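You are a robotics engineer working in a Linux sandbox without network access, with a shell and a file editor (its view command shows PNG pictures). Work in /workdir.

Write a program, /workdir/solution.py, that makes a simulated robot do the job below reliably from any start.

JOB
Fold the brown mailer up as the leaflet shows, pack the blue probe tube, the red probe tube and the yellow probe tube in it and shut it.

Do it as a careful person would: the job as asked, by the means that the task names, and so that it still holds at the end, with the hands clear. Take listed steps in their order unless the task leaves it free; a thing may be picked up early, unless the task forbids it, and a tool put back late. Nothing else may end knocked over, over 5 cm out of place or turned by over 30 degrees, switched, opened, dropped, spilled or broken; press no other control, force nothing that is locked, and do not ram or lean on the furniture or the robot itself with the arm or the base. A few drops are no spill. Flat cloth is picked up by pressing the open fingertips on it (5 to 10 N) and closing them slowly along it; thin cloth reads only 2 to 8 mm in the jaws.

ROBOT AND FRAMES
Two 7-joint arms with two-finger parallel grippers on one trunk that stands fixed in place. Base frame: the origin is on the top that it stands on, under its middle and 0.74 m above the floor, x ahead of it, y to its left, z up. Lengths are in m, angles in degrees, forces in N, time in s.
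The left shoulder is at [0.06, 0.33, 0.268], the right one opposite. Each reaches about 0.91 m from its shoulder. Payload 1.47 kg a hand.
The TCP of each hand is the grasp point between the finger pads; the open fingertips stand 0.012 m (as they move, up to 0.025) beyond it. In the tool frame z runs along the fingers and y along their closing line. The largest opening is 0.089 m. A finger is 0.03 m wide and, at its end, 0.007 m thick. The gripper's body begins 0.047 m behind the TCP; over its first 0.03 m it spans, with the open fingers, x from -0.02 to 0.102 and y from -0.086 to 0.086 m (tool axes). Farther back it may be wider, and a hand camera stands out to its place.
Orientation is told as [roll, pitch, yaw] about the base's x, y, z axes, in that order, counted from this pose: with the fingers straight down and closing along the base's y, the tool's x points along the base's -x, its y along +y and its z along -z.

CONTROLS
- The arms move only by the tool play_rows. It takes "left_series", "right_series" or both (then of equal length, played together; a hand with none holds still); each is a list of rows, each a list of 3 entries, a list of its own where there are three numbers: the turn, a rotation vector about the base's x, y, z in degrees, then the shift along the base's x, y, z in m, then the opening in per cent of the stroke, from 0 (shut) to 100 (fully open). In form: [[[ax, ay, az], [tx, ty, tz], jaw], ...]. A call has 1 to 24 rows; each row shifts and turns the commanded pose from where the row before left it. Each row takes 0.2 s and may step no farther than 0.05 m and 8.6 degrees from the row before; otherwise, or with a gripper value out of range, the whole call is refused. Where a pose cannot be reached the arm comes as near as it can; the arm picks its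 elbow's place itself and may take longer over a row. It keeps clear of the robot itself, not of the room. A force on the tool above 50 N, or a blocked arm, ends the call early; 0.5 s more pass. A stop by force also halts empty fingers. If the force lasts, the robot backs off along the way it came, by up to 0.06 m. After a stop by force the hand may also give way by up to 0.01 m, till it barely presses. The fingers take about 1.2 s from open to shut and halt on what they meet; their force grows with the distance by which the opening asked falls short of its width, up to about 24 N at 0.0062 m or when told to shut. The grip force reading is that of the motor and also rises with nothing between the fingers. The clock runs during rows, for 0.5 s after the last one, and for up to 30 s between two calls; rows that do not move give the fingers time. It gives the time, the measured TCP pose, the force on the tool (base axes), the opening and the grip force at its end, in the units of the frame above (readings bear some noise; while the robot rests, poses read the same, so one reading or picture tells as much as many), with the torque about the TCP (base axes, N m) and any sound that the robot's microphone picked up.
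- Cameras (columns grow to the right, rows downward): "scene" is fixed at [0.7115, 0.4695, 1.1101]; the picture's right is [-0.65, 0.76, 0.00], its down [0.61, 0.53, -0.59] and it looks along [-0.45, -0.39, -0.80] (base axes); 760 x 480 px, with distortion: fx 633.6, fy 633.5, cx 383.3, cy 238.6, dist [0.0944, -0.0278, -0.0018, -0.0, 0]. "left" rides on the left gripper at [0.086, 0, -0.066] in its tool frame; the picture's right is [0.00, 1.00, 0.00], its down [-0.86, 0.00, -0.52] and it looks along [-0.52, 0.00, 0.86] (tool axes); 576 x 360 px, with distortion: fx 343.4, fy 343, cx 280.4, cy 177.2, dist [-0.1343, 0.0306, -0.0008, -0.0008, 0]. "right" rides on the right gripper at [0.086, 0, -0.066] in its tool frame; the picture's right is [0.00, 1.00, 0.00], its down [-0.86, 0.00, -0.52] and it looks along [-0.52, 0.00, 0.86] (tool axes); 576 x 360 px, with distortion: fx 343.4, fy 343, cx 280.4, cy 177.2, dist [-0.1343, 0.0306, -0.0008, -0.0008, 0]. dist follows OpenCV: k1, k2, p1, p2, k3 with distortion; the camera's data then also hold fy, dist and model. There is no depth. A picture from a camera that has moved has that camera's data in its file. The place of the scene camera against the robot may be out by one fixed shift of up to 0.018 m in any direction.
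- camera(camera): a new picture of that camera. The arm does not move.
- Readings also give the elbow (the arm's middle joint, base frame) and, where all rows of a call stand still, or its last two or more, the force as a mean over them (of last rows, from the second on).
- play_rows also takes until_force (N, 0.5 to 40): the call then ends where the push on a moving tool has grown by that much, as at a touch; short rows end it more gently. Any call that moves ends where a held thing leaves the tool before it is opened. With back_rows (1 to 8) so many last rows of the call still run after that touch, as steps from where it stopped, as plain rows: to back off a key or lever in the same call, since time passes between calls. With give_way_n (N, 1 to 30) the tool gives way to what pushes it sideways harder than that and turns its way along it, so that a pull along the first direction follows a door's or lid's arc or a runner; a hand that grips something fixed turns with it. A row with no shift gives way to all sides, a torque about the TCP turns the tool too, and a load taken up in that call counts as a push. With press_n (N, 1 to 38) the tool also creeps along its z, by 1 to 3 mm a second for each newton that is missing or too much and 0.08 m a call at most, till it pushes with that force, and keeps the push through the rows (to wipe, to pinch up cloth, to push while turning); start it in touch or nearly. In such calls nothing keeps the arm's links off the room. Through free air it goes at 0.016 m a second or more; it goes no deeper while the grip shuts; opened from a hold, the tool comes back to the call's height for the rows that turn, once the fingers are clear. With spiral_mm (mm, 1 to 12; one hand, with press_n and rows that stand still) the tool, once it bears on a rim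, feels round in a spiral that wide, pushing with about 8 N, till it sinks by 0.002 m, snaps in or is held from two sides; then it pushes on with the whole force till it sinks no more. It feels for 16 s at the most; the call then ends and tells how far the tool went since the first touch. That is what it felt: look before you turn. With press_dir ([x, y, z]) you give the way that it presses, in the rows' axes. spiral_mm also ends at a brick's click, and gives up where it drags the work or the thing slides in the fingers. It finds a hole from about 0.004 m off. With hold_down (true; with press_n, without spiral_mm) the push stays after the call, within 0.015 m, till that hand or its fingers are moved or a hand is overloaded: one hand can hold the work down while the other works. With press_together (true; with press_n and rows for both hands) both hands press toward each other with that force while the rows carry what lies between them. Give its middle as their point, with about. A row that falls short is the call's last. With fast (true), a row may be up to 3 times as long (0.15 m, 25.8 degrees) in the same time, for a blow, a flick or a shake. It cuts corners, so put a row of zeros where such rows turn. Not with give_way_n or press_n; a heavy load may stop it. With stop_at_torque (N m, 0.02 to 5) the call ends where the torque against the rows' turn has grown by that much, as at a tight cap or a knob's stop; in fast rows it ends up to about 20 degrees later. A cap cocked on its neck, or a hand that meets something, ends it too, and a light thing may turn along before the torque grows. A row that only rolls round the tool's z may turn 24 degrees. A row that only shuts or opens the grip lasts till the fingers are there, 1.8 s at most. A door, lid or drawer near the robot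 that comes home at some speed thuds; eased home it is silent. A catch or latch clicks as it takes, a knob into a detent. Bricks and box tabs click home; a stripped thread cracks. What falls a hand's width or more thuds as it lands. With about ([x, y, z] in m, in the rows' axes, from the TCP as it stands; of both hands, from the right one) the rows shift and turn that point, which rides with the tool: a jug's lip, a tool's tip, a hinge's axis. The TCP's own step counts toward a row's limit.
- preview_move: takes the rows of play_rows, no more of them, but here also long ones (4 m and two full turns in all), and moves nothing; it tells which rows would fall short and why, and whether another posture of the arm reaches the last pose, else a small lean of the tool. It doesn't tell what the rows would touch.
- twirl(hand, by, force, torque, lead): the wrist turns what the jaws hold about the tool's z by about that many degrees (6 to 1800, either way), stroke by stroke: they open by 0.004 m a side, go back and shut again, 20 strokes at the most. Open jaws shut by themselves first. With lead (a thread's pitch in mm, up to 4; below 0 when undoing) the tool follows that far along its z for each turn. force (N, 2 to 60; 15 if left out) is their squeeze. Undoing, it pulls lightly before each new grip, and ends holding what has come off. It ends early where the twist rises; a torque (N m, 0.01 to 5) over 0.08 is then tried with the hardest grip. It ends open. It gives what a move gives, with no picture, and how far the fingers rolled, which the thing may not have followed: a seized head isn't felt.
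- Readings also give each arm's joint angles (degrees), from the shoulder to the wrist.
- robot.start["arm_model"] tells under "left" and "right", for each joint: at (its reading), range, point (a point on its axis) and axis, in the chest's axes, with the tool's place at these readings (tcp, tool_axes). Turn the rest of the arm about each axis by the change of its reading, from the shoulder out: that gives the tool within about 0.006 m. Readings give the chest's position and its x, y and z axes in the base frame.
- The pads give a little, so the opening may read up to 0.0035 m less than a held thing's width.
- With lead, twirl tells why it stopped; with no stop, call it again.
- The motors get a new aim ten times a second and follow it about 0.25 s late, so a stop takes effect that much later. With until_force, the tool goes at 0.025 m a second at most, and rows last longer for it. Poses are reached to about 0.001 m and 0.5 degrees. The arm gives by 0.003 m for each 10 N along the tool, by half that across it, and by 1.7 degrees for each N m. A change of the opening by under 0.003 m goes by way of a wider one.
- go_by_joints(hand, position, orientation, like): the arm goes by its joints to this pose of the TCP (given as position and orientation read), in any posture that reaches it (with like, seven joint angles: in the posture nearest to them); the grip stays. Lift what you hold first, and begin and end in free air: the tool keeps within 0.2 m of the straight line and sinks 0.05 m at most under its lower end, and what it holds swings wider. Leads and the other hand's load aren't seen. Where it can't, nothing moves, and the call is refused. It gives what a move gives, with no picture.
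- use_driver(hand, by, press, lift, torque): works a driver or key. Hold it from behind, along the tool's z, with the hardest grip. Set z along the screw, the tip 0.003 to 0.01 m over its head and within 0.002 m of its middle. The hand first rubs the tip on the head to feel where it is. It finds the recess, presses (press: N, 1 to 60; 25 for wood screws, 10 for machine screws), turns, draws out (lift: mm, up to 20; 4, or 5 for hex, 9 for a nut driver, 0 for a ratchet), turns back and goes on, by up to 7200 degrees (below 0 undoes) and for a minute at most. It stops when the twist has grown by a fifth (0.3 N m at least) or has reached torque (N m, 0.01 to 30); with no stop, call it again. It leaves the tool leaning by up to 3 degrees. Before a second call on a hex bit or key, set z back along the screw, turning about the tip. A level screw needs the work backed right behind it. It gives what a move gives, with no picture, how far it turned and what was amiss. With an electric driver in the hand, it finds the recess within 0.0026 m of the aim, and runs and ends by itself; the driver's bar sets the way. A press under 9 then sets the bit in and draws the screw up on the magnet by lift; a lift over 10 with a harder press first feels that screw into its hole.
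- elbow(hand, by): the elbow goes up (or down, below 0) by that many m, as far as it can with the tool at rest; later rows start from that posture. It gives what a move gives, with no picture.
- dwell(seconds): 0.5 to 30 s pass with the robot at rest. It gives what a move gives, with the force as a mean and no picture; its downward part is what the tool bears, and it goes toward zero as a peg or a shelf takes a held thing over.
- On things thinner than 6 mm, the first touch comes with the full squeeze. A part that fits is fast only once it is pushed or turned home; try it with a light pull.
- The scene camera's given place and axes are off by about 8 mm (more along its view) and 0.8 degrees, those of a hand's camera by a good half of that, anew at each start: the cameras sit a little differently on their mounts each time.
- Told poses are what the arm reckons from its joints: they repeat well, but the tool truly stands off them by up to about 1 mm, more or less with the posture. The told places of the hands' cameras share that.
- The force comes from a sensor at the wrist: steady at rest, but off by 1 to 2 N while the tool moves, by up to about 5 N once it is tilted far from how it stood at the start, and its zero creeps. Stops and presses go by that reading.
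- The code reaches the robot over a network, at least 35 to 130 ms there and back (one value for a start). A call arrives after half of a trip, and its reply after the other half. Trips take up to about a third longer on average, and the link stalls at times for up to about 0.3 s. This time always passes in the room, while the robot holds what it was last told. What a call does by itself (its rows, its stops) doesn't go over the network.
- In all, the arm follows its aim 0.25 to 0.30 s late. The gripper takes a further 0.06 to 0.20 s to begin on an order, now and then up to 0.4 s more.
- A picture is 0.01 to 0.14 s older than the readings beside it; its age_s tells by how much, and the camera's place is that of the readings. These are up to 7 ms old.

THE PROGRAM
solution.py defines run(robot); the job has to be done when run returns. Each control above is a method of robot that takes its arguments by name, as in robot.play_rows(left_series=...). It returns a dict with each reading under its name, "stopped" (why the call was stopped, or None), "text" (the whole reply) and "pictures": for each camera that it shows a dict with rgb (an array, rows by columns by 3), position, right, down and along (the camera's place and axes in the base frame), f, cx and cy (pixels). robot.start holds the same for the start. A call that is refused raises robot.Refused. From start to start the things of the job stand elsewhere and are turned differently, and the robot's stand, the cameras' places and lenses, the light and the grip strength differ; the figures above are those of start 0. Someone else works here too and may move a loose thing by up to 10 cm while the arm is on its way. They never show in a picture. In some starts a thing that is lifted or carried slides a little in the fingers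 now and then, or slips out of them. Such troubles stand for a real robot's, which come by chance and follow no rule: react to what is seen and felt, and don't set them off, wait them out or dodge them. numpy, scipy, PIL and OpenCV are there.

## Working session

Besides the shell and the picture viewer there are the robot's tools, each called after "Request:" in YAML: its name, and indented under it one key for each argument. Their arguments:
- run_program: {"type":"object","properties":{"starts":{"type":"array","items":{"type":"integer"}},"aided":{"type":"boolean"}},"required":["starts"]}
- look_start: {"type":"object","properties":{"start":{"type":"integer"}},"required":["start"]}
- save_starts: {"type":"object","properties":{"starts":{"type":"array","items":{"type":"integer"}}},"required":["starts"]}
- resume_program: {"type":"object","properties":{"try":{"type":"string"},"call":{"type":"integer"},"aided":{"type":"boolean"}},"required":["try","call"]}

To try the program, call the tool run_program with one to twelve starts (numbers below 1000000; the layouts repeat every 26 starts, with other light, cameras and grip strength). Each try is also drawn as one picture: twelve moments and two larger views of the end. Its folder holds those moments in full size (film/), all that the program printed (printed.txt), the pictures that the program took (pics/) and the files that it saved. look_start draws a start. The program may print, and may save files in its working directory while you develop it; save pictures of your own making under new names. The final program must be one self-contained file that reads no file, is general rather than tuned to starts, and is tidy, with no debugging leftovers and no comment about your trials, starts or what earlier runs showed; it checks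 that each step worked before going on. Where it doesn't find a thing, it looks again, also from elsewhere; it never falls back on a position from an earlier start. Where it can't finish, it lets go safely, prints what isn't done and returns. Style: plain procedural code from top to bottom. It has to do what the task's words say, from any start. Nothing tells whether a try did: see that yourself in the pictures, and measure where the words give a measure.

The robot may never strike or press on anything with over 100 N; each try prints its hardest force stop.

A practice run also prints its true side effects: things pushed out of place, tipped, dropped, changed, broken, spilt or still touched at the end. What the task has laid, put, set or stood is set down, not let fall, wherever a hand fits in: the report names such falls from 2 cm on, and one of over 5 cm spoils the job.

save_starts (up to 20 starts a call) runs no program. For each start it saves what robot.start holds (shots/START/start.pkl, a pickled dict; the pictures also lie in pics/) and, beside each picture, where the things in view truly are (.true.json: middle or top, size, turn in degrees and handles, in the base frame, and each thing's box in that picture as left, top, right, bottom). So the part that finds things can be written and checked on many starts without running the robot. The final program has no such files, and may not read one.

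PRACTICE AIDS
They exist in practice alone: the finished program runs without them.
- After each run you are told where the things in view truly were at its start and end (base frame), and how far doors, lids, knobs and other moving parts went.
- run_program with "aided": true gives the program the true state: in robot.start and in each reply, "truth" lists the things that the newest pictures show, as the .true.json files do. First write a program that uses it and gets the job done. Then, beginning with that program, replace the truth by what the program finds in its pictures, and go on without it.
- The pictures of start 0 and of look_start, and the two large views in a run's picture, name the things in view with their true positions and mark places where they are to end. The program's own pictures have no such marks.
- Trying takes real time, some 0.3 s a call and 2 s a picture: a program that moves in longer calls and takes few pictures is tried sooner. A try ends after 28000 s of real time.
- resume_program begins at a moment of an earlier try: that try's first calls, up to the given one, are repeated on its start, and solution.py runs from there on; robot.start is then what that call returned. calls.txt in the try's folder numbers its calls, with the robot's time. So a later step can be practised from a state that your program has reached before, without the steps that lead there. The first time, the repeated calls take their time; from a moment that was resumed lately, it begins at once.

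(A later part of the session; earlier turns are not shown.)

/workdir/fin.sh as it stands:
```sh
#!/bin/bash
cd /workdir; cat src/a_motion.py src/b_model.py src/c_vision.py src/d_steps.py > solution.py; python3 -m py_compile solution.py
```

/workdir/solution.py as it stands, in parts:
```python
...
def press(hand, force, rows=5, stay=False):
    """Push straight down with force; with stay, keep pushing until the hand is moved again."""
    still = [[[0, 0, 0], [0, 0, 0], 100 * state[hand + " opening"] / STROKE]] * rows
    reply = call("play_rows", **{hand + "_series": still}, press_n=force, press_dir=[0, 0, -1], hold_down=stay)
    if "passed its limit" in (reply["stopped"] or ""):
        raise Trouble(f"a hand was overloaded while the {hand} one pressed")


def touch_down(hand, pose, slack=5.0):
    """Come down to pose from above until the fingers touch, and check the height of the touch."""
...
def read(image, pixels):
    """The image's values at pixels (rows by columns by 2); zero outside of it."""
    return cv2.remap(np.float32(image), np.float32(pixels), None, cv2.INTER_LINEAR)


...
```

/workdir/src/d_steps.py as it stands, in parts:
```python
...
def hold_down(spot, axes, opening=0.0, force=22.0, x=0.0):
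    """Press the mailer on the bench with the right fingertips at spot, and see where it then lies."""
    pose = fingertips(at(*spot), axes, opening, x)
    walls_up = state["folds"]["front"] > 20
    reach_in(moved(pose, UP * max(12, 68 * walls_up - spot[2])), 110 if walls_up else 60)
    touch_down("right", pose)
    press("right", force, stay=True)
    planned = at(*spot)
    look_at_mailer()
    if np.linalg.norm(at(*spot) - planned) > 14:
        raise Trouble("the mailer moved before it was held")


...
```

Request:
resume_program:
  try: "091_start181"
  call: 152

```text
start 181: the program ran to its end; ended at 343 s after 1 calls; force stops 1, the hardest at 50 N; side effects: mailer is still touched; picture: runs/098_start181/film.png
truly, at the start (base frame, m): brown mailer middle [0.286, 0.176, 0.002], turned 66.0 degrees; blue probe tube middle [0.256, -0.095, 0.009], turned -172.0 degrees; brown mailer inside top [0.282, 0.178, 0.003], turned 66.0 degrees; red probe tube middle [0.235, -0.166, 0.009], turned -177.0 degrees; yellow probe tube middle [0.231, -0.22, 0.009], turned -173.0 degrees; brown mailer right front ear middle [0.411, 0.271, 0.002], turned to -0.0 degrees (shut 90.0, open 0.0); brown mailer front wall middle [0.357, 0.145, 0.002], turned to 0.0 degrees (shut 90.0, open 0.0); brown mailer right outer wall middle [0.345, 0.313, 0.002], turned to -0.0 degrees (shut 90.0, open 0.0); brown mailer right wall top middle [0.359, 0.343, 0.002], turned to -0.0 degrees (shut 90.0, open 0.0); brown mailer right inner wall middle [0.371, 0.372, 0.002], turned to 0.0 degrees (shut 90.0, open 0.0); brown mailer right back ear middle [0.27, 0.333, 0.002], turned to 0.0 degrees (shut 90.0, open 0.0); brown mailer back wall middle [0.213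, 0.208, 0.002], turned to -0.0 degrees (shut 90.0, open 0.0); brown mailer left front ear middle [0.301, 0.02, 0.002], turned to -0.0 degrees (shut 90.0, open 0.0); brown mailer left outer wall middle [0.226, 0.04, 0.002], turned to -0.0 degrees (shut 90.0, open 0.0); brown mailer right lid wing middle [0.195, 0.357, 0.002], turned to 0.0 degrees (shut 90.0, open 0.0); brown mailer left inner wall middle [0.2, -0.019, 0.002], turned to 0.0 degrees (shut 90.0, open 0.0)
truly, at the end (base frame, m): brown mailer middle [0.25, 0.168, 0.002], turned 0.0 degrees; blue probe tube middle [0.256, -0.095, 0.009], turned -172.0 degrees; brown mailer inside top [0.25, 0.172, 0.003], turned 0.0 degrees; red probe tube middle [0.235, -0.166, 0.009], turned -177.0 degrees; yellow probe tube middle [0.231, -0.22, 0.009], turned -173.0 degrees; brown mailer front wall middle [0.25, 0.114, 0.03], turned to 80.3 degrees (shut 90.0, open 0.0); brown mailer back wall middle [0.25, 0.222, 0.031], turned to 79.4 degrees (shut 90.0, open 0.0); brown mailer left front ear middle [0.113, 0.114, 0.029], turned to -0.6 degrees (shut 90.0, open 0.0); brown mailer left outer wall middle [0.101, 0.168, 0.002], turned to 0.1 degrees (shut 90.0, open 0.0); brown mailer left back ear middle [0.112, 0.222, 0.029], turned to -0.6 degrees (shut 90.0, open 0.0); brown mailer lid middle [0.25, 0.236, 0.106], turned to 0.8 degrees (shut 90.0, open 0.0); brown mailer left wall top middle [0.068, 0.168, 0.002], turned to 0.0 degrees (shut 90.0, open 0.0); brown mailer left lid wing middle [0.12, 0.236, 0.106], turned to 0.1 degrees (shut 90.0, open 0.0); brown mailer left inner wall middle [0.036, 0.168, 0.002], turned to -0.0 degrees (shut 90.0, open 0.0); brown mailer right front ear middle [0.367, 0.135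, 0.033], turned to 86.9 degrees (shut 90.0, open 0.0); brown mailer right lid wing middle [0.379, 0.235, 0.106], turned to 2.8 degrees (shut 90.0, open 0.0)
truly, parts that move: brown mailer right front ear turns from 90 (shut) to 0 (open) degrees: -0 at the start, -0 to 86.9 on the way, 86.9 at the end; brown mailer front wall turns from 90 (shut) to 0 (open) degrees: 0 at the start, 0 to 80.3 on the way, 80.3 at the end; brown mailer right outer wall turns from 90 (shut) to 0 (open) degrees: -0 at the start, -0 to -0 on the way, -0 at the end; brown mailer right wall top turns from 90 (shut) to 0 (open) degrees: -0 at the start, -0 to -0 on the way, -0 at the end; brown mailer right inner wall turns from 90 (shut) to 0 (open) degrees: 0 at the start, 0 to 0 on the way, 0 at the end; brown mailer right back ear turns from 90 (shut) to 0 (open) degrees: 0 at the start, 0 to 0 on the way, 0 at the end; brown mailer back wall turns from 90 (shut) to 0 (open) degrees: -0 at the start, -0 to 79.8 on the way, 79.4 at the end; brown mailer left front ear turns from 90 (shut) to 0 (open) degrees: -0 at the start, -0.6 to -0 on the way, -0.6 at the end
```

```bash
cd /workdir; cat $(ls -td runs/*_start181 | head -1)/log.txt | cut -c1-200
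```

```text
341 c0 start 0,0,1 15.2 -61.2 28.6
343 c1 play_ L 1,0,-1 17,175,240 R 1,0,2 12.4 -60.1 28.3 T -0.06 -0.02 -0.01 None stopped in row 4 (right hand): the force on the to
343 c1 a hand was overloaded while the right one pressed
```

```bash
cd /workdir; python3 - <<'E'
p='src/d_steps.py'; s=open(p).read()
old='''    touch_down("right", pose)
    press("right", force, stay=True)
'''
new='''    touch_down("right", pose)
    # The bench is hard, so the push is built up in two halves to keep it from overshooting.
    press("right", force / 2)
    press("right", force, stay=True)
'''
assert old in s; s=s.replace(old,new)
open(p,'w').write(s)
E
./fin.sh; python3 -m pyflakes solution.py 2>&1 | head; awk 'length>120' solution.py; wc -l solution.py; grep -n "open(\|pickle\|truth\|import" solution.py; cp solution.py cand_099.py; rm -rf src_099; cp -r src src_099
```

```text
python3.13: No module named pyflakes
1442 solution.py
9:import re
11:import cv2
12:import numpy as np
13:from scipy.spatial.transform import Rotation
```

Request:
run_program:
  starts: [198,199,200,201,202,203,204,205,207,210,212,215]

```text
start 198: the program ran to its end; ended at 712 s after 347 calls; force stops 0; side effects: none; picture: runs/099_start198/film.png
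truly, at the start (base frame, m): brown mailer middle [0.232, 0.162, 0.002], turned 85.0 degrees; blue probe tube middle [0.173, -0.105, 0.009], turned 174.0 degrees; brown mailer inside top [0.228, 0.162, 0.003], turned 85.0 degrees; red probe tube middle [0.125, -0.156, 0.009], turned 180.0 degrees; yellow probe tube middle [0.136, -0.213, 0.009], turned 168.0 degrees; brown mailer left front ear middle [0.297, 0.019, 0.002], turned to -0.0 degrees (shut 90.0, open 0.0); brown mailer front wall middle [0.31, 0.155, 0.002], turned to 0.0 degrees (shut 90.0, open 0.0); brown mailer left inner wall middle [0.214, -0.051, 0.002], turned to 0.0 degrees (shut 90.0, open 0.0); brown mailer left wall top middle [0.217, -0.019, 0.002], turned to -0.0 degrees (shut 90.0, open 0.0); brown mailer right front ear middle [0.321, 0.292, 0.002], turned to -0.0 degrees (shut 90.0, open 0.0); brown mailer left outer wall middle [0.219, 0.014, 0.002], turned to -0.0 degrees (shut 90.0, open 0.0); brown mailer right outer wall middle [0.245, 0.311, 0.002], turned to -0.0 degrees (shut 90.0, open 0.0); brown mailer right wall top middle [0.248, 0.343, 0.002], turned to -0.0 degrees (shut 90.0, open 0.0); brown mailer back wall middle [0.154, 0.169, 0.002], turned to -0.0 degrees (shut 90.0, open 0.0); brown mailer right inner wall middle [0.251, 0.375, 0.002], turned to 0.0 degrees (shut 90.0, open 0.0); brown mailer right back ear middle [0.167, 0.305, 0.002], turned to 0.0 degrees (shut 90.0, open 0.0)
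truly, at the end (base frame, m): brown mailer middle [0.288, 0.047, 0.002], turned 90.0 degrees; brown mailer left wall top middle [0.289, -0.07, 0.061], turned to 88.0 degrees (shut 90.0, open 0.0); brown mailer left front ear middle [0.317, -0.069, 0.03], turned to 89.4 degrees (shut 90.0, open 0.0); brown mailer left outer wall middle [0.289, -0.073, 0.031], turned to 89.5 degrees (shut 90.0, open 0.0); brown mailer left lid wing middle [0.288, -0.061, 0.037], turned to 91.2 degrees (shut 90.0, open 0.0); brown mailer left inner wall middle [0.289, -0.066, 0.032], turned to 91.3 degrees (shut 90.0, open 0.0); brown mailer lid middle [0.288, 0.047, 0.058], turned to 91.3 degrees (shut 90.0, open 0.0); brown mailer front wall middle [0.338, 0.047, 0.031], turned to 89.0 degrees (shut 90.0, open 0.0); brown mailer right wall top middle [0.288, 0.163, 0.06], turned to 93.2 degrees (shut 90.0, open 0.0); brown mailer tuck flap middle [0.335, 0.047, 0.03], turned to 88.3 degrees (shut 90.0, open 0.0); brown mailer right lid wing middle [0.286, 0.155, 0.037], turned to 88.9 degrees (shut 90.0, open 0.0); brown mailer right outer wall middle [0.288, 0.166, 0.031], turned to 89.5 degrees (shut 90.0, open 0.0); brown mailer right inner wall middle [0.288, 0.159, 0.031], turned to 86.1 degrees (shut 90.0, open 0.0); brown mailer back wall middle [0.24, 0.046, 0.031], turned to 91.3 degrees (shut 90.0, open 0.0)
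truly, parts that move: brown mailer left front ear turns from 90 (shut) to 0 (open) degrees: -0 at the start, -10 to 140.5 on the way, 89.4 at the end; brown mailer front wall turns from 90 (shut) to 0 (open) degrees: 0 at the start, 0 to 139.6 on the way, 89 at the end; brown mailer left inner wall turns from 90 (shut) to 0 (open) degrees: 0 at the start, 0 to 108.1 on the way, 91.3 at the end; brown mailer left wall top turns from 90 (shut) to 0 (open) degrees: -0 at the start, -0 to 89.4 on the way, 88 at the end; brown mailer right front ear turns from 90 (shut) to 0 (open) degrees: -0 at the start, -10 to 162.9 on the way, 89.6 at the end; brown mailer left outer wall turns from 90 (shut) to 0 (open) degrees: -0 at the start, -0 to 90.4 on the way, 89.5 at the end; brown mailer right outer wall turns from 90 (shut) to 0 (open) degrees: -0 at the start, -0.2 to 90.4 on the way, 89.5 at the end; brown mailer right wall top turns from 90 (shut) to 0 (open) degrees: -0 at the start, -0 to 94.3 on the way, 93.2 at the end
While packing the tubes: no tube is between the right fingers.
The mailer is folded, packed and shut.

start 199: the program ran to its end; ended at 756 s after 355 calls; force stops 0; side effects: none; picture: runs/099_start199/film.png
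truly, at the start (base frame, m): brown mailer middle [0.192, 0.214, 0.002], turned 78.0 degrees; blue probe tube middle [0.037, -0.095, 0.009], turned 177.0 degrees; brown mailer inside top [0.188, 0.215, 0.003], turned 78.0 degrees; red probe tube middle [0.095, -0.153, 0.009], turned 177.0 degrees; yellow probe tube middle [0.133, -0.226, 0.009], turned 171.0 degrees; brown mailer right front ear middle [0.296, 0.331, 0.002], turned to -0.0 degrees (shut 90.0, open 0.0); brown mailer front wall middle [0.268, 0.197, 0.002], turned to 0.0 degrees (shut 90.0, open 0.0); brown mailer left front ear middle [0.238, 0.063, 0.002], turned to -0.0 degrees (shut 90.0, open 0.0); brown mailer right back ear middle [0.146, 0.364, 0.002], turned to 0.0 degrees (shut 90.0, open 0.0); brown mailer left inner wall middle [0.146, 0.005, 0.002], turned to 0.0 degrees (shut 90.0, open 0.0); brown mailer left wall top middle [0.153, 0.036, 0.002], turned to -0.0 degrees (shut 90.0, open 0.0); brown mailer left outer wall middle [0.16, 0.068, 0.002], turned to -0.0 degrees (shut 90.0, open 0.0); brown mailer back wall middle [0.115, 0.231, 0.002], turned to -0.0 degrees (shut 90.0, open 0.0)
truly, at the end (base frame, m): brown mailer left wall top middle [0.237, -0.069, 0.061], turned to 88.2 degrees (shut 90.0, open 0.0); brown mailer left front ear middle [0.265, -0.069, 0.03], turned to 89.4 degrees (shut 90.0, open 0.0); brown mailer left outer wall middle [0.237, -0.072, 0.031], turned to 89.5 degrees (shut 90.0, open 0.0); brown mailer left lid wing middle [0.235, -0.06, 0.037], turned to 91.5 degrees (shut 90.0, open 0.0); brown mailer left inner wall middle [0.237, -0.065, 0.032], turned to 91.1 degrees (shut 90.0, open 0.0); brown mailer front wall middle [0.285, 0.048,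 0.031], turned to 89.0 degrees (shut 90.0, open 0.0); brown mailer tuck flap middle [0.282, 0.048, 0.03], turned to 88.2 degrees (shut 90.0, open 0.0); brown mailer lid middle [0.236, 0.047, 0.058], turned to 91.4 degrees (shut 90.0, open 0.0); brown mailer right wall top middle [0.235, 0.164, 0.06], turned to 93.6 degrees (shut 90.0, open 0.0); brown mailer right outer wall middle [0.235, 0.167, 0.031], turned to 89.6 degrees (shut 90.0, open 0.0); brown mailer right inner wall middle [0.235, 0.16, 0.031], turned to 85.7 degrees (shut 90.0, open 0.0); brown mailer back wall middle [0.188, 0.047, 0.031], turned to 91.3 degrees (shut 90.0, open 0.0)
truly, parts that move: brown mailer right front ear turns from 90 (shut) to 0 (open) degrees: -0 at the start, -10 to 163 on the way, 89.6 at the end; brown mailer front wall turns from 90 (shut) to 0 (open) degrees: 0 at the start, 0 to 139.6 on the way, 89 at the end; brown mailer left front ear turns from 90 (shut) to 0 (open) degrees: -0 at the start, -10 to 138.7 on the way, 89.4 at the end; brown mailer right back ear turns from 90 (shut) to 0 (open) degrees: 0 at the start, -12.7 to 150.9 on the way, 89.4 at the end; brown mailer left inner wall turns from 90 (shut) to 0 (open) degrees: 0 at the start, 0 to 109.8 on the way, 91.1 at the end; brown mailer left wall top turns from 90 (shut) to 0 (open) degrees: -0 at the start, -0 to 89.3 on the way, 88.2 at the end; brown mailer left outer wall turns from 90 (shut) to 0 (open) degrees: -0 at the start, -0 to 90.4 on the way, 89.5 at the end; brown mailer back wall turns from 90 (shut) to 0 (open) degrees: -0 at the start, -0.1 to 142.1 on the way, 91.3 at the end
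While packing the tubes: no tube is between the right fingers.
The mailer is folded, packed and shut.

start 200: the program ran to its end; ended at 699 s after 333 calls; force stops 0; side effects: none; picture: runs/099_start200/film.png
truly, at the start (base frame, m): brown mailer middle [0.222, 0.152, 0.002], turned 91.0 degrees; blue probe tube middle [0.24, -0.108, 0.009], turned 179.0 degrees; brown mailer inside top [0.218, 0.152, 0.003], turned 91.0 degrees; red probe tube middle [0.177, -0.148, 0.009], turned -179.0 degrees; yellow probe tube middle [0.208, -0.235, 0.009], turned 156.0 degrees; brown mailer front wall middle [0.3, 0.154, 0.002], turned to 0.0 degrees (shut 90.0, open 0.0); brown mailer right front ear middle [0.295, 0.291, 0.002], turned to -0.0 degrees (shut 90.0, open 0.0); brown mailer left inner wall middle [0.226, -0.062, 0.002], turned to 0.0 degrees (shut 90.0, open 0.0); brown mailer left front ear middle [0.302, 0.017, 0.002], turned to -0.0 degrees (shut 90.0, open 0.0); brown mailer left wall top middle [0.226, -0.03, 0.002], turned to -0.0 degrees (shut 90.0, open 0.0); brown mailer left outer wall middle [0.225, 0.003, 0.002], turned to -0.0 degrees (shut 90.0, open 0.0); brown mailer right outer wall middle [0.218, 0.301, 0.002], turned to -0.0 degrees (shut 90.0, open 0.0); brown mailer right wall top middle [0.217, 0.334, 0.002], turned to -0.0 degrees (shut 90.0, open 0.0); brown mailer right inner wall middle [0.217, 0.366, 0.002], turned to 0.0 degrees (shut 90.0, open 0.0); brown mailer back wall middle [0.143, 0.15, 0.002], turned to -0.0 degrees (shut 90.0, open 0.0); brown mailer left back ear middle [0.148, 0.013, 0.002], turned to 0.0 degrees (shut 90.0, open 0.0)
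truly, at the end (base frame, m): brown mailer middle [0.288, 0.049, 0.002], turned 90.0 degrees; brown mailer left wall top middle [0.289, -0.067, 0.061], turned to 89.1 degrees (shut 90.0, open 0.0); brown mailer left front ear middle [0.317, -0.067, 0.03], turned to 89.4 degrees (shut 90.0, open 0.0); brown mailer left outer wall middle [0.289, -0.07, 0.031], turned to 89.5 degrees (shut 90.0, open 0.0); brown mailer left lid wing middle [0.287, -0.058, 0.037], turned to 91.7 degrees (shut 90.0, open 0.0); brown mailer left inner wall middle [0.289, -0.063, 0.032], turned to 90.2 degrees (shut 90.0, open 0.0); brown mailer right wall top middle [0.288, 0.165, 0.06], turned to 93.9 degrees (shut 90.0, open 0.0); brown mailer lid middle [0.288, 0.049, 0.058], turned to 91.3 degrees (shut 90.0, open 0.0); brown mailer front wall middle [0.338, 0.049, 0.031], turned to 89.0 degrees (shut 90.0, open 0.0); brown mailer tuck flap middle [0.335, 0.049, 0.03], turned to 88.3 degrees (shut 90.0, open 0.0); brown mailer right outer wall middle [0.288, 0.169, 0.031], turned to 89.6 degrees (shut 90.0, open 0.0); brown mailer right inner wall middle [0.288, 0.162, 0.031], turned to 85.4 degrees (shut 90.0, open 0.0); brown mailer back wall middle [0.24, 0.049, 0.031], turned to 91.3 degrees (shut 90.0, open 0.0)
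truly, parts that move: brown mailer front wall turns from 90 (shut) to 0 (open) degrees: 0 at the start, 0 to 139.9 on the way, 89 at the end; brown mailer right front ear turns from 90 (shut) to 0 (open) degrees: -0 at the start, -10.5 to 161.1 on the way, 89.6 at the end; brown mailer left inner wall turns from 90 (shut) to 0 (open) degrees: 0 at the start, 0 to 110.2 on the way, 90.2 at the end; brown mailer left front ear turns from 90 (shut) to 0 (open) degrees: -0 at the start, -10.5 to 141.6 on the way, 89.4 at the end; brown mailer left wall top turns from 90 (shut) to 0 (open) degrees: -0 at the start, -0 to 90.1 on the way, 89.1 at the end; brown mailer left outer wall turns from 90 (shut) to 0 (open) degrees: -0 at the start, -0 to 90.4 on the way, 89.5 at the end; brown mailer right outer wall turns from 90 (shut) to 0 (open) degrees: -0 at the start, -0.2 to 90.5 on the way, 89.6 at the end; brown mailer right wall top turns from 90 (shut) to 0 (open) degrees: -0 at the start, -0 to 94.2 on the way, 93.9 at the end
The mailer is folded, packed and shut.

start 201: the program ran to its end; ended at 699 s after 329 calls; force stops 0; side effects: none; picture: runs/099_start201/film.png
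truly, at the start (base frame, m): brown mailer middle [0.235, 0.196, 0.002], turned 75.0 degrees; blue probe tube middle [0.184, -0.106, 0.009], turned -175.0 degrees; brown mailer inside top [0.231, 0.197, 0.003], turned 75.0 degrees; red probe tube middle [0.097, -0.161, 0.009], turned 178.0 degrees; yellow probe tube middle [0.056, -0.205, 0.009], turned 180.0 degrees; brown mailer right front ear middle [0.345, 0.309, 0.002], turned to -0.0 degrees (shut 90.0, open 0.0); brown mailer front wall middle [0.311, 0.176, 0.002], turned to 0.0 degrees (shut 90.0, open 0.0); brown mailer right outer wall middle [0.273, 0.34, 0.002], turned to -0.0 degrees (shut 90.0, open 0.0); brown mailer right wall top middle [0.282, 0.372, 0.002], turned to -0.0 degrees (shut 90.0, open 0.0); brown mailer left front ear middle [0.275, 0.044, 0.002], turned to -0.0 degrees (shut 90.0, open 0.0); brown mailer right inner wall middle [0.29, 0.403, 0.002], turned to 0.0 degrees (shut 90.0, open 0.0); brown mailer right back ear middle [0.196, 0.349, 0.002], turned to 0.0 degrees (shut 90.0, open 0.0); brown mailer left inner wall middle [0.18, -0.01, 0.002], turned to 0.0 degrees (shut 90.0, open 0.0); brown mailer left wall top middle [0.189, 0.02, 0.002], turned to -0.0 degrees (shut 90.0, open 0.0); brown mailer back wall middle [0.159, 0.216, 0.002], turned to -0.0 degrees (shut 90.0, open 0.0); brown mailer left outer wall middle [0.197, 0.052, 0.002], turned to -0.0 degrees (shut 90.0, open 0.0)
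truly, at the end (base frame, m): brown mailer middle [0.284, 0.056, 0.002], turned 93.0 degrees; brown mailer left wall top middle [0.289, -0.06, 0.061], turned to 87.8 degrees (shut 90.0, open 0.0); brown mailer left front ear middle [0.317, -0.059, 0.03], turned to 89.4 degrees (shut 90.0, open 0.0); brown mailer left outer wall middle [0.289, -0.064, 0.031], turned to 89.5 degrees (shut 90.0, open 0.0); brown mailer left inner wall middle [0.289, -0.056, 0.032], turned to 91.5 degrees (shut 90.0, open 0.0); brown mailer left lid wing middle [0.287, -0.051, 0.037], turned to 92.4 degrees (shut 90.0, open 0.0); brown mailer right wall top middle [0.278, 0.172, 0.06], turned to 94.6 degrees (shut 90.0, open 0.0); brown mailer lid middle [0.283, 0.056, 0.058], turned to 91.4 degrees (shut 90.0, open 0.0); brown mailer front wall middle [0.333, 0.058, 0.031], turned to 89.0 degrees (shut 90.0, open 0.0); brown mailer tuck flap middle [0.33, 0.058, 0.03], turned to 88.1 degrees (shut 90.0, open 0.0); brown mailer right outer wall middle [0.278, 0.175, 0.031], turned to 89.6 degrees (shut 90.0, open 0.0); brown mailer right inner wall middle [0.278, 0.168, 0.031], turned to 84.7 degrees (shut 90.0, open 0.0); brown mailer back wall middle [0.235, 0.054, 0.031], turned to 91.3 degrees (shut 90.0, open 0.0)
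truly, parts that move: brown mailer right front ear turns from 90 (shut) to 0 (open) degrees: -0 at the start, -9.9 to 164.8 on the way, 89.4 at the end; brown mailer front wall turns from 90 (shut) to 0 (open) degrees: 0 at the start, 0 to 139.6 on the way, 89 at the end; brown mailer right outer wall turns from 90 (shut) to 0 (open) degrees: -0 at the start, -0.3 to 90.4 on the way, 89.6 at the end; brown mailer right wall top turns from 90 (shut) to 0 (open) degrees: -0 at the start, -0 to 94.9 on the way, 94.6 at the end; brown mailer left front ear turns from 90 (shut) to 0 (open) degrees: -0 at the start, -9.9 to 139.4 on the way, 89.4 at the end; brown mailer right inner wall turns from 90 (shut) to 0 (open) degrees: 0 at the start, 0 to 111.1 on the way, 84.7 at the end; brown mailer right back ear turns from 90 (shut) to 0 (open) degrees: 0 at the start, -13.6 to 148.7 on the way, 89.4 at the end; brown mailer left inner wall turns from 90 (shut) to 0 (open) degrees: 0 at the start, 0 to 110.1 on the way, 91.5 at the end
The mailer is folded, packed and shut.

start 202: the program ran to its end; ended at 712 s after 336 calls; force stops 0; side effects: none; picture: runs/099_start202/film.png
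truly, at the start (base frame, m): brown mailer middle [0.166, 0.147, 0.002], turned 99.0 degrees; blue probe tube middle [0.14, -0.108, 0.009], turned 179.0 degrees; brown mailer inside top [0.162, 0.147, 0.003], turned 99.0 degrees; red probe tube middle [0.097, -0.17, 0.009], turned 178.0 degrees; yellow probe tube middle [0.141, -0.239, 0.009], turned 177.0 degrees; brown mailer front wall middle [0.243, 0.16, 0.002], turned to 0.0 degrees (shut 90.0, open 0.0); brown mailer left front ear middle [0.264, 0.024, 0.002], turned to -0.0 degrees (shut 90.0, open 0.0); brown mailer left outer wall middle [0.19, 0.0, 0.002], turned to -0.0 degrees (shut 90.0, open 0.0); brown mailer right front ear middle [0.22, 0.295, 0.002], turned to -0.0 degrees (shut 90.0, open 0.0); brown mailer left wall top middle [0.195, -0.032, 0.002], turned to -0.0 degrees (shut 90.0, open 0.0); brown mailer left inner wall middle [0.2, -0.064, 0.002], turned to 0.0 degrees (shut 90.0, open 0.0); brown mailer back wall middle [0.088, 0.135, 0.002], turned to -0.0 degrees (shut 90.0, open 0.0); brown mailer right outer wall middle [0.142, 0.294, 0.002], turned to -0.0 degrees (shut 90.0, open 0.0); brown mailer left back ear middle [0.112, -0.001, 0.002], turned to 0.0 degrees (shut 90.0, open 0.0)
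truly, at the end (base frame, m): brown mailer middle [0.236, 0.066, 0.002], turned 93.0 degrees; brown mailer left wall top middle [0.243, -0.05, 0.061], turned to 88.4 degrees (shut 90.0, open 0.0); brown mailer left front ear middle [0.271, -0.048, 0.03], turned to 89.4 degrees (shut 90.0, open 0.0); brown mailer left outer wall middle [0.243, -0.053, 0.031], turned to 89.5 degrees (shut 90.0, open 0.0); brown mailer left inner wall middle [0.243, -0.046, 0.032], turned to 90.9 degrees (shut 90.0, open 0.0); brown mailer left lid wing middle [0.241, -0.041, 0.037], turned to 92.4 degrees (shut 90.0, open 0.0); brown mailer front wall middle [0.286, 0.069, 0.031], turned to 89.0 degrees (shut 90.0, open 0.0); brown mailer tuck flap middle [0.283, 0.069, 0.03], turned to 88.4 degrees (shut 90.0, open 0.0); brown mailer right wall top middle [0.23, 0.182, 0.06], turned to 94.6 degrees (shut 90.0, open 0.0); brown mailer lid middle [0.236, 0.066, 0.058], turned to 91.2 degrees (shut 90.0, open 0.0); brown mailer right front ear middle [0.258, 0.184, 0.03], turned to 89.4 degrees (shut 90.0, open 0.0); brown mailer right lid wing middle [0.229, 0.175, 0.037], turned to 88.9 degrees (shut 90.0, open 0.0); brown mailer right outer wall middle [0.23, 0.186, 0.031], turned to 89.6 degrees (shut 90.0, open 0.0); brown mailer back wall middle [0.188, 0.064, 0.031], turned to 91.3 degrees (shut 90.0, open 0.0)
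truly, parts that move: brown mailer front wall turns from 90 (shut) to 0 (open) degrees: 0 at the start, 0 to 140.1 on the way, 89 at the end; brown mailer left front ear turns from 90 (shut) to 0 (open) degrees: -0 at the start, -10.9 to 139.3 on the way, 89.4 at the end; brown mailer left outer wall turns from 90 (shut) to 0 (open) degrees: -0 at the start, -0 to 90.4 on the way, 89.5 at the end; brown mailer right front ear turns from 90 (shut) to 0 (open) degrees: -0 at the start, -10.9 to 163.4 on the way, 89.4 at the end; brown mailer left wall top turns from 90 (shut) to 0 (open) degrees: -0 at the start, -0 to 89.7 on the way, 88.4 at the end; brown mailer left inner wall turns from 90 (shut) to 0 (open) degrees: 0 at the start, 0 to 109.6 on the way, 90.9 at the end; brown mailer back wall turns from 90 (shut) to 0 (open) degrees: -0 at the start, -0.6 to 142.4 on the way, 91.3 at the end; brown mailer right outer wall turns from 90 (shut) to 0 (open) degrees: -0 at the start, -0.2 to 90.4 on the way, 89.6 at the end
The mailer is folded, packed and shut.

start 203: the program ran to its end; ended at 736 s after 337 calls; force stops 0; side effects: none; picture: runs/099_start203/film.png
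truly, at the start (base frame, m): brown mailer middle [0.2, 0.184, 0.002], turned 74.0 degrees; blue probe tube middle [0.13, -0.103, 0.009], turned -176.0 degrees; brown mailer inside top [0.196, 0.185, 0.003], turned 74.0 degrees; red probe tube middle [0.035, -0.153, 0.009], turned -179.0 degrees; yellow probe tube middle [0.046, -0.198, 0.009], turned -180.0 degrees; brown mailer right front ear middle [0.312, 0.294, 0.002], turned to -0.0 degrees (shut 90.0, open 0.0); brown mailer right wall top middle [0.25, 0.358, 0.002], turned to 0.0 degrees (shut 90.0, open 0.0); brown mailer right inner wall middle [0.259, 0.389, 0.002], turned to 0.0 degrees (shut 90.0, open 0.0); brown mailer right outer wall middle [0.241, 0.327, 0.002], turned to -0.0 degrees (shut 90.0, open 0.0); brown mailer front wall middle [0.275, 0.162, 0.002], turned to 0.0 degrees (shut 90.0, open 0.0); brown mailer left front ear middle [0.236, 0.03, 0.002], turned to -0.0 degrees (shut 90.0, open 0.0); brown mailer right back ear middle [0.164, 0.337, 0.002], turned to 0.0 degrees (shut 90.0, open 0.0); brown mailer left inner wall middle [0.141, -0.022, 0.002], turned to 0.0 degrees (shut 90.0, open 0.0); brown mailer left wall top middle [0.15, 0.009, 0.002], turned to -0.0 degrees (shut 90.0, open 0.0); brown mailer left outer wall middle [0.159, 0.04, 0.002], turned to -0.0 degrees (shut 90.0, open 0.0); brown mailer back wall middle [0.124, 0.205, 0.002], turned to -0.0 degrees (shut 90.0, open 0.0)
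truly, at the end (base frame, m): brown mailer middle [0.236, 0.049, 0.002], turned 90.0 degrees; brown mailer left wall top middle [0.236, -0.067, 0.061], turned to 87.8 degrees (shut 90.0, open 0.0); brown mailer left front ear middle [0.264, -0.067, 0.03], turned to 89.4 degrees (shut 90.0, open 0.0); brown mailer left outer wall middle [0.236, -0.071, 0.031], turned to 89.5 degrees (shut 90.0, open 0.0); brown mailer left inner wall middle [0.236, -0.064, 0.032], turned to 91.5 degrees (shut 90.0, open 0.0); brown mailer front wall middle [0.286, 0.049, 0.031], turned to 89.0 degrees (shut 90.0, open 0.0); brown mailer tuck flap middle [0.283, 0.049, 0.03], turned to 88.3 degrees (shut 90.0, open 0.0); brown mailer lid middle [0.236, 0.049, 0.058], turned to 91.3 degrees (shut 90.0, open 0.0); brown mailer right wall top middle [0.236, 0.165, 0.06], turned to 93.2 degrees (shut 90.0, open 0.0); brown mailer right outer wall middle [0.236, 0.168, 0.031], turned to 89.5 degrees (shut 90.0, open 0.0); brown mailer right inner wall middle [0.236, 0.161, 0.031], turned to 86.0 degrees (shut 90.0, open 0.0); brown mailer back wall middle [0.188, 0.049, 0.031], turned to 91.3 degrees (shut 90.0, open 0.0)
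truly, parts that move: brown mailer right front ear turns from 90 (shut) to 0 (open) degrees: -0 at the start, -9.6 to 161.1 on the way, 89.5 at the end; brown mailer right wall top turns from 90 (shut) to 0 (open) degrees: 0 at the start, 0 to 94.4 on the way, 93.2 at the end; brown mailer right inner wall turns from 90 (shut) to 0 (open) degrees: 0 at the start, 0 to 110.5 on the way, 86 at the end; brown mailer right outer wall turns from 90 (shut) to 0 (open) degrees: -0 at the start, -0.3 to 90.4 on the way, 89.5 at the end; brown mailer front wall turns from 90 (shut) to 0 (open) degrees: 0 at the start, 0 to 139.5 on the way, 89 at the end; brown mailer left front ear turns from 90 (shut) to 0 (open) degrees: -0 at the start, -9.6 to 138.5 on the way, 89.4 at the end; brown mailer right back ear turns from 90 (shut) to 0 (open) degrees: 0 at the start, -13.3 to 152.5 on the way, 89.4 at the end; brown mailer left inner wall turns from 90 (shut) to 0 (open) degrees: 0 at the start, 0 to 110.7 on the way, 91.5 at the end
The mailer is folded, packed and shut.

start 204: the program ran to its end; ended at 705 s after 332 calls; force stops 0; side effects: none; picture: runs/099_start204/film.png
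truly, at the start (base frame, m): brown mailer middle [0.162, 0.161, 0.002], turned 91.0 degrees; blue probe tube middle [0.216, -0.107, 0.009], turned -172.0 degrees; brown mailer inside top [0.158, 0.161, 0.003], turned 91.0 degrees; red probe tube middle [0.19, -0.158, 0.009], turned 178.0 degrees; yellow probe tube middle [0.161, -0.257, 0.009], turned 180.0 degrees; brown mailer front wall middle [0.241, 0.162, 0.002], turned to 0.0 degrees (shut 90.0, open 0.0); brown mailer right front ear middle [0.238, 0.299, 0.002], turned to -0.0 degrees (shut 90.0, open 0.0); brown mailer left front ear middle [0.241, 0.025, 0.002], turned to -0.0 degrees (shut 90.0, open 0.0); brown mailer left inner wall middle [0.165, -0.053, 0.002], turned to 0.0 degrees (shut 90.0, open 0.0); brown mailer left wall top middle [0.164, -0.021, 0.002], turned to -0.0 degrees (shut 90.0, open 0.0); brown mailer right outer wall middle [0.161, 0.31, 0.002], turned to -0.0 degrees (shut 90.0, open 0.0); brown mailer left outer wall middle [0.164, 0.012, 0.002], turned to -0.0 degrees (shut 90.0, open 0.0); brown mailer right wall top middle [0.16, 0.343, 0.002], turned to -0.0 degrees (shut 90.0, open 0.0); brown mailer right inner wall middle [0.16, 0.375, 0.002], turned to 0.0 degrees (shut 90.0, open 0.0)
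truly, at the end (base frame, m): brown mailer middle [0.287, 0.048, 0.002], turned 90.0 degrees; brown mailer left wall top middle [0.287, -0.068, 0.061], turned to 88.4 degrees (shut 90.0, open 0.0); brown mailer left front ear middle [0.315, -0.068, 0.03], turned to 89.4 degrees (shut 90.0, open 0.0); brown mailer left outer wall middle [0.287, -0.071, 0.031], turned to 89.5 degrees (shut 90.0, open 0.0); brown mailer left lid wing middle [0.286, -0.059, 0.037], turned to 92.0 degrees (shut 90.0, open 0.0); brown mailer left inner wall middle [0.287, -0.064, 0.032], turned to 90.9 degrees (shut 90.0, open 0.0); brown mailer right wall top middle [0.287, 0.164, 0.06], turned to 93.3 degrees (shut 90.0, open 0.0); brown mailer lid middle [0.287, 0.048, 0.058], turned to 91.3 degrees (shut 90.0, open 0.0); brown mailer front wall middle [0.337, 0.048, 0.031], turned to 89.0 degrees (shut 90.0, open 0.0); brown mailer tuck flap middle [0.334, 0.048, 0.03], turned to 88.2 degrees (shut 90.0, open 0.0); brown mailer right outer wall middle [0.287, 0.168, 0.031], turned to 89.6 degrees (shut 90.0, open 0.0); brown mailer right inner wall middle [0.287, 0.161, 0.031], turned to 86.0 degrees (shut 90.0, open 0.0); brown mailer back wall middle [0.239, 0.048, 0.031], turned to 91.3 degrees (shut 90.0, open 0.0)
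truly, parts that move: brown mailer front wall turns from 90 (shut) to 0 (open) degrees: 0 at the start, 0 to 139.5 on the way, 89 at the end; brown mailer right front ear turns from 90 (shut) to 0 (open) degrees: -0 at the start, -9.8 to 162 on the way, 89.6 at the end; brown mailer left front ear turns from 90 (shut) to 0 (open) degrees: -0 at the start, -9.8 to 139.7 on the way, 89.4 at the end; brown mailer left inner wall turns from 90 (shut) to 0 (open) degrees: 0 at the start, 0 to 110.2 on the way, 90.9 at the end; brown mailer left wall top turns from 90 (shut) to 0 (open) degrees: -0 at the start, -0 to 89.7 on the way, 88.4 at the end; brown mailer right outer wall turns from 90 (shut) to 0 (open) degrees: -0 at the start, -0.4 to 90.4 on the way, 89.6 at the end; brown mailer left outer wall turns from 90 (shut) to 0 (open) degrees: -0 at the start, -0 to 90.5 on the way, 89.5 at the end; brown mailer right wall top turns from 90 (shut) to 0 (open) degrees: -0 at the start, -0 to 94.4 on the way, 93.3 at the end
The mailer is folded, packed and shut.

start 205: the program ran to its end; ended at 694 s after 316 calls; force stops 0; side effects: none; picture: runs/099_start205/film.png
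truly, at the start (base frame, m): brown mailer middle [0.27, 0.193, 0.002], turned 91.0 degrees; blue probe tube middle [0.227, -0.08, 0.009], turned 173.0 degrees; brown mailer inside top [0.266, 0.193, 0.003], turned 91.0 degrees; red probe tube middle [0.227, -0.146, 0.009], turned 178.0 degrees; yellow probe tube middle [0.233, -0.197, 0.009], turned -173.0 degrees; brown mailer front wall middle [0.348, 0.195, 0.002], turned to 0.0 degrees (shut 90.0, open 0.0); brown mailer left inner wall middle [0.275, -0.021, 0.002], turned to 0.0 degrees (shut 90.0, open 0.0); brown mailer left front ear middle [0.35, 0.058, 0.002], turned to -0.0 degrees (shut 90.0, open 0.0); brown mailer left wall top middle [0.274, 0.011, 0.002], turned to -0.0 degrees (shut 90.0, open 0.0); brown mailer right front ear middle [0.344, 0.332, 0.002], turned to -0.0 degrees (shut 90.0, open 0.0); brown mailer left outer wall middle [0.274, 0.044, 0.002], turned to -0.0 degrees (shut 90.0, open 0.0); brown mailer right outer wall middle [0.267, 0.342, 0.002], turned to -0.0 degrees (shut 90.0, open 0.0); brown mailer right wall top middle [0.266, 0.375, 0.002], turned to -0.0 degrees (shut 90.0, open 0.0); brown mailer back wall middle [0.191, 0.191, 0.002], turned to -0.0 degrees (shut 90.0, open 0.0); brown mailer right inner wall middle [0.265, 0.407, 0.002], turned to 0.0 degrees (shut 90.0, open 0.0); brown mailer left back ear middle [0.196, 0.054, 0.002], turned to 0.0 degrees (shut 90.0, open 0.0)
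truly, at the end (base frame, m): brown mailer middle [0.286, 0.048, 0.002], turned 90.0 degrees; brown mailer left wall top middle [0.286, -0.068, 0.061], turned to 88.9 degrees (shut 90.0, open 0.0); brown mailer left front ear middle [0.314, -0.068, 0.03], turned to 89.4 degrees (shut 90.0, open 0.0); brown mailer left outer wall middle [0.286, -0.071, 0.031], turned to 89.5 degrees (shut 90.0, open 0.0); brown mailer left lid wing middle [0.285, -0.059, 0.037], turned to 92.2 degrees (shut 90.0, open 0.0); brown mailer left inner wall middle [0.286, -0.064, 0.032], turned to 90.4 degrees (shut 90.0, open 0.0); brown mailer right wall top middle [0.286, 0.164, 0.06], turned to 93.3 degrees (shut 90.0, open 0.0); brown mailer lid middle [0.286, 0.048, 0.058], turned to 91.2 degrees (shut 90.0, open 0.0); brown mailer front wall middle [0.335, 0.048, 0.031], turned to 89.0 degrees (shut 90.0, open 0.0); brown mailer tuck flap middle [0.332, 0.048, 0.03], turned to 88.3 degrees (shut 90.0, open 0.0); brown mailer right lid wing middle [0.284, 0.156, 0.037], turned to 88.9 degrees (shut 90.0, open 0.0); brown mailer right outer wall middle [0.286, 0.168, 0.031], turned to 89.5 degrees (shut 90.0, open 0.0); brown mailer right inner wall middle [0.286, 0.16, 0.031], turned to 86.0 degrees (shut 90.0, open 0.0); brown mailer back wall middle [0.238, 0.048, 0.031], turned to 91.3 degrees (shut 90.0, open 0.0)
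truly, parts that move: brown mailer front wall turns from 90 (shut) to 0 (open) degrees: 0 at the start, 0 to 139.8 on the way, 89 at the end; brown mailer left inner wall turns from 90 (shut) to 0 (open) degrees: 0 at the start, 0 to 109 on the way, 90.4 at the end; brown mailer left front ear turns from 90 (shut) to 0 (open) degrees: -0 at the start, -10.4 to 140.8 on the way, 89.4 at the end; brown mailer left wall top turns from 90 (shut) to 0 (open) degrees: -0 at the start, -0 to 90.2 on the way, 88.9 at the end; brown mailer right front ear turns from 90 (shut) to 0 (open) degrees: -0 at the start, -10.4 to 161 on the way, 89.6 at the end; brown mailer left outer wall turns from 90 (shut) to 0 (open) degrees: -0 at the start, -0 to 90.4 on the way, 89.5 at the end; brown mailer right outer wall turns from 90 (shut) to 0 (open) degrees: -0 at the start, -0.2 to 90.4 on the way, 89.5 at the end; brown mailer right wall top turns from 90 (shut) to 0 (open) degrees: -0 at the start, -0 to 94.4 on the way, 93.3 at the end
The mailer is folded, packed and shut.

start 207: the program ran to its end; ended at 721 s after 339 calls; force stops 0; side effects: none; picture: runs/099_start207/film.png
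truly, at the start (base frame, m): brown mailer middle [0.286, 0.176, 0.002], turned 66.0 degrees; blue probe tube middle [0.256, -0.095, 0.009], turned -172.0 degrees; brown mailer inside top [0.282, 0.178, 0.003], turned 66.0 degrees; red probe tube middle [0.235, -0.166, 0.009], turned -177.0 degrees; yellow probe tube middle [0.231, -0.22, 0.009], turned -173.0 degrees; brown mailer front wall middle [0.357, 0.145, 0.002], turned to 0.0 degrees (shut 90.0, open 0.0); brown mailer right front ear middle [0.411, 0.271, 0.002], turned to -0.0 degrees (shut 90.0, open 0.0); brown mailer left front ear middle [0.301, 0.02, 0.002], turned to -0.0 degrees (shut 90.0, open 0.0); brown mailer right outer wall middle [0.345, 0.313, 0.002], turned to -0.0 degrees (shut 90.0, open 0.0); brown mailer back wall middle [0.213, 0.208, 0.002], turned to -0.0 degrees (shut 90.0, open 0.0); brown mailer right wall top middle [0.359, 0.343, 0.002], turned to -0.0 degrees (shut 90.0, open 0.0); brown mailer right back ear middle [0.27, 0.333, 0.002], turned to 0.0 degrees (shut 90.0, open 0.0); brown mailer left outer wall middle [0.226, 0.04, 0.002], turned to -0.0 degrees (shut 90.0, open 0.0); brown mailer right inner wall middle [0.371, 0.372, 0.002], turned to 0.0 degrees (shut 90.0, open 0.0); brown mailer left inner wall middle [0.2, -0.019, 0.002], turned to 0.0 degrees (shut 90.0, open 0.0); brown mailer left wall top middle [0.212, 0.01, 0.002], turned to -0.0 degrees (shut 90.0, open 0.0)
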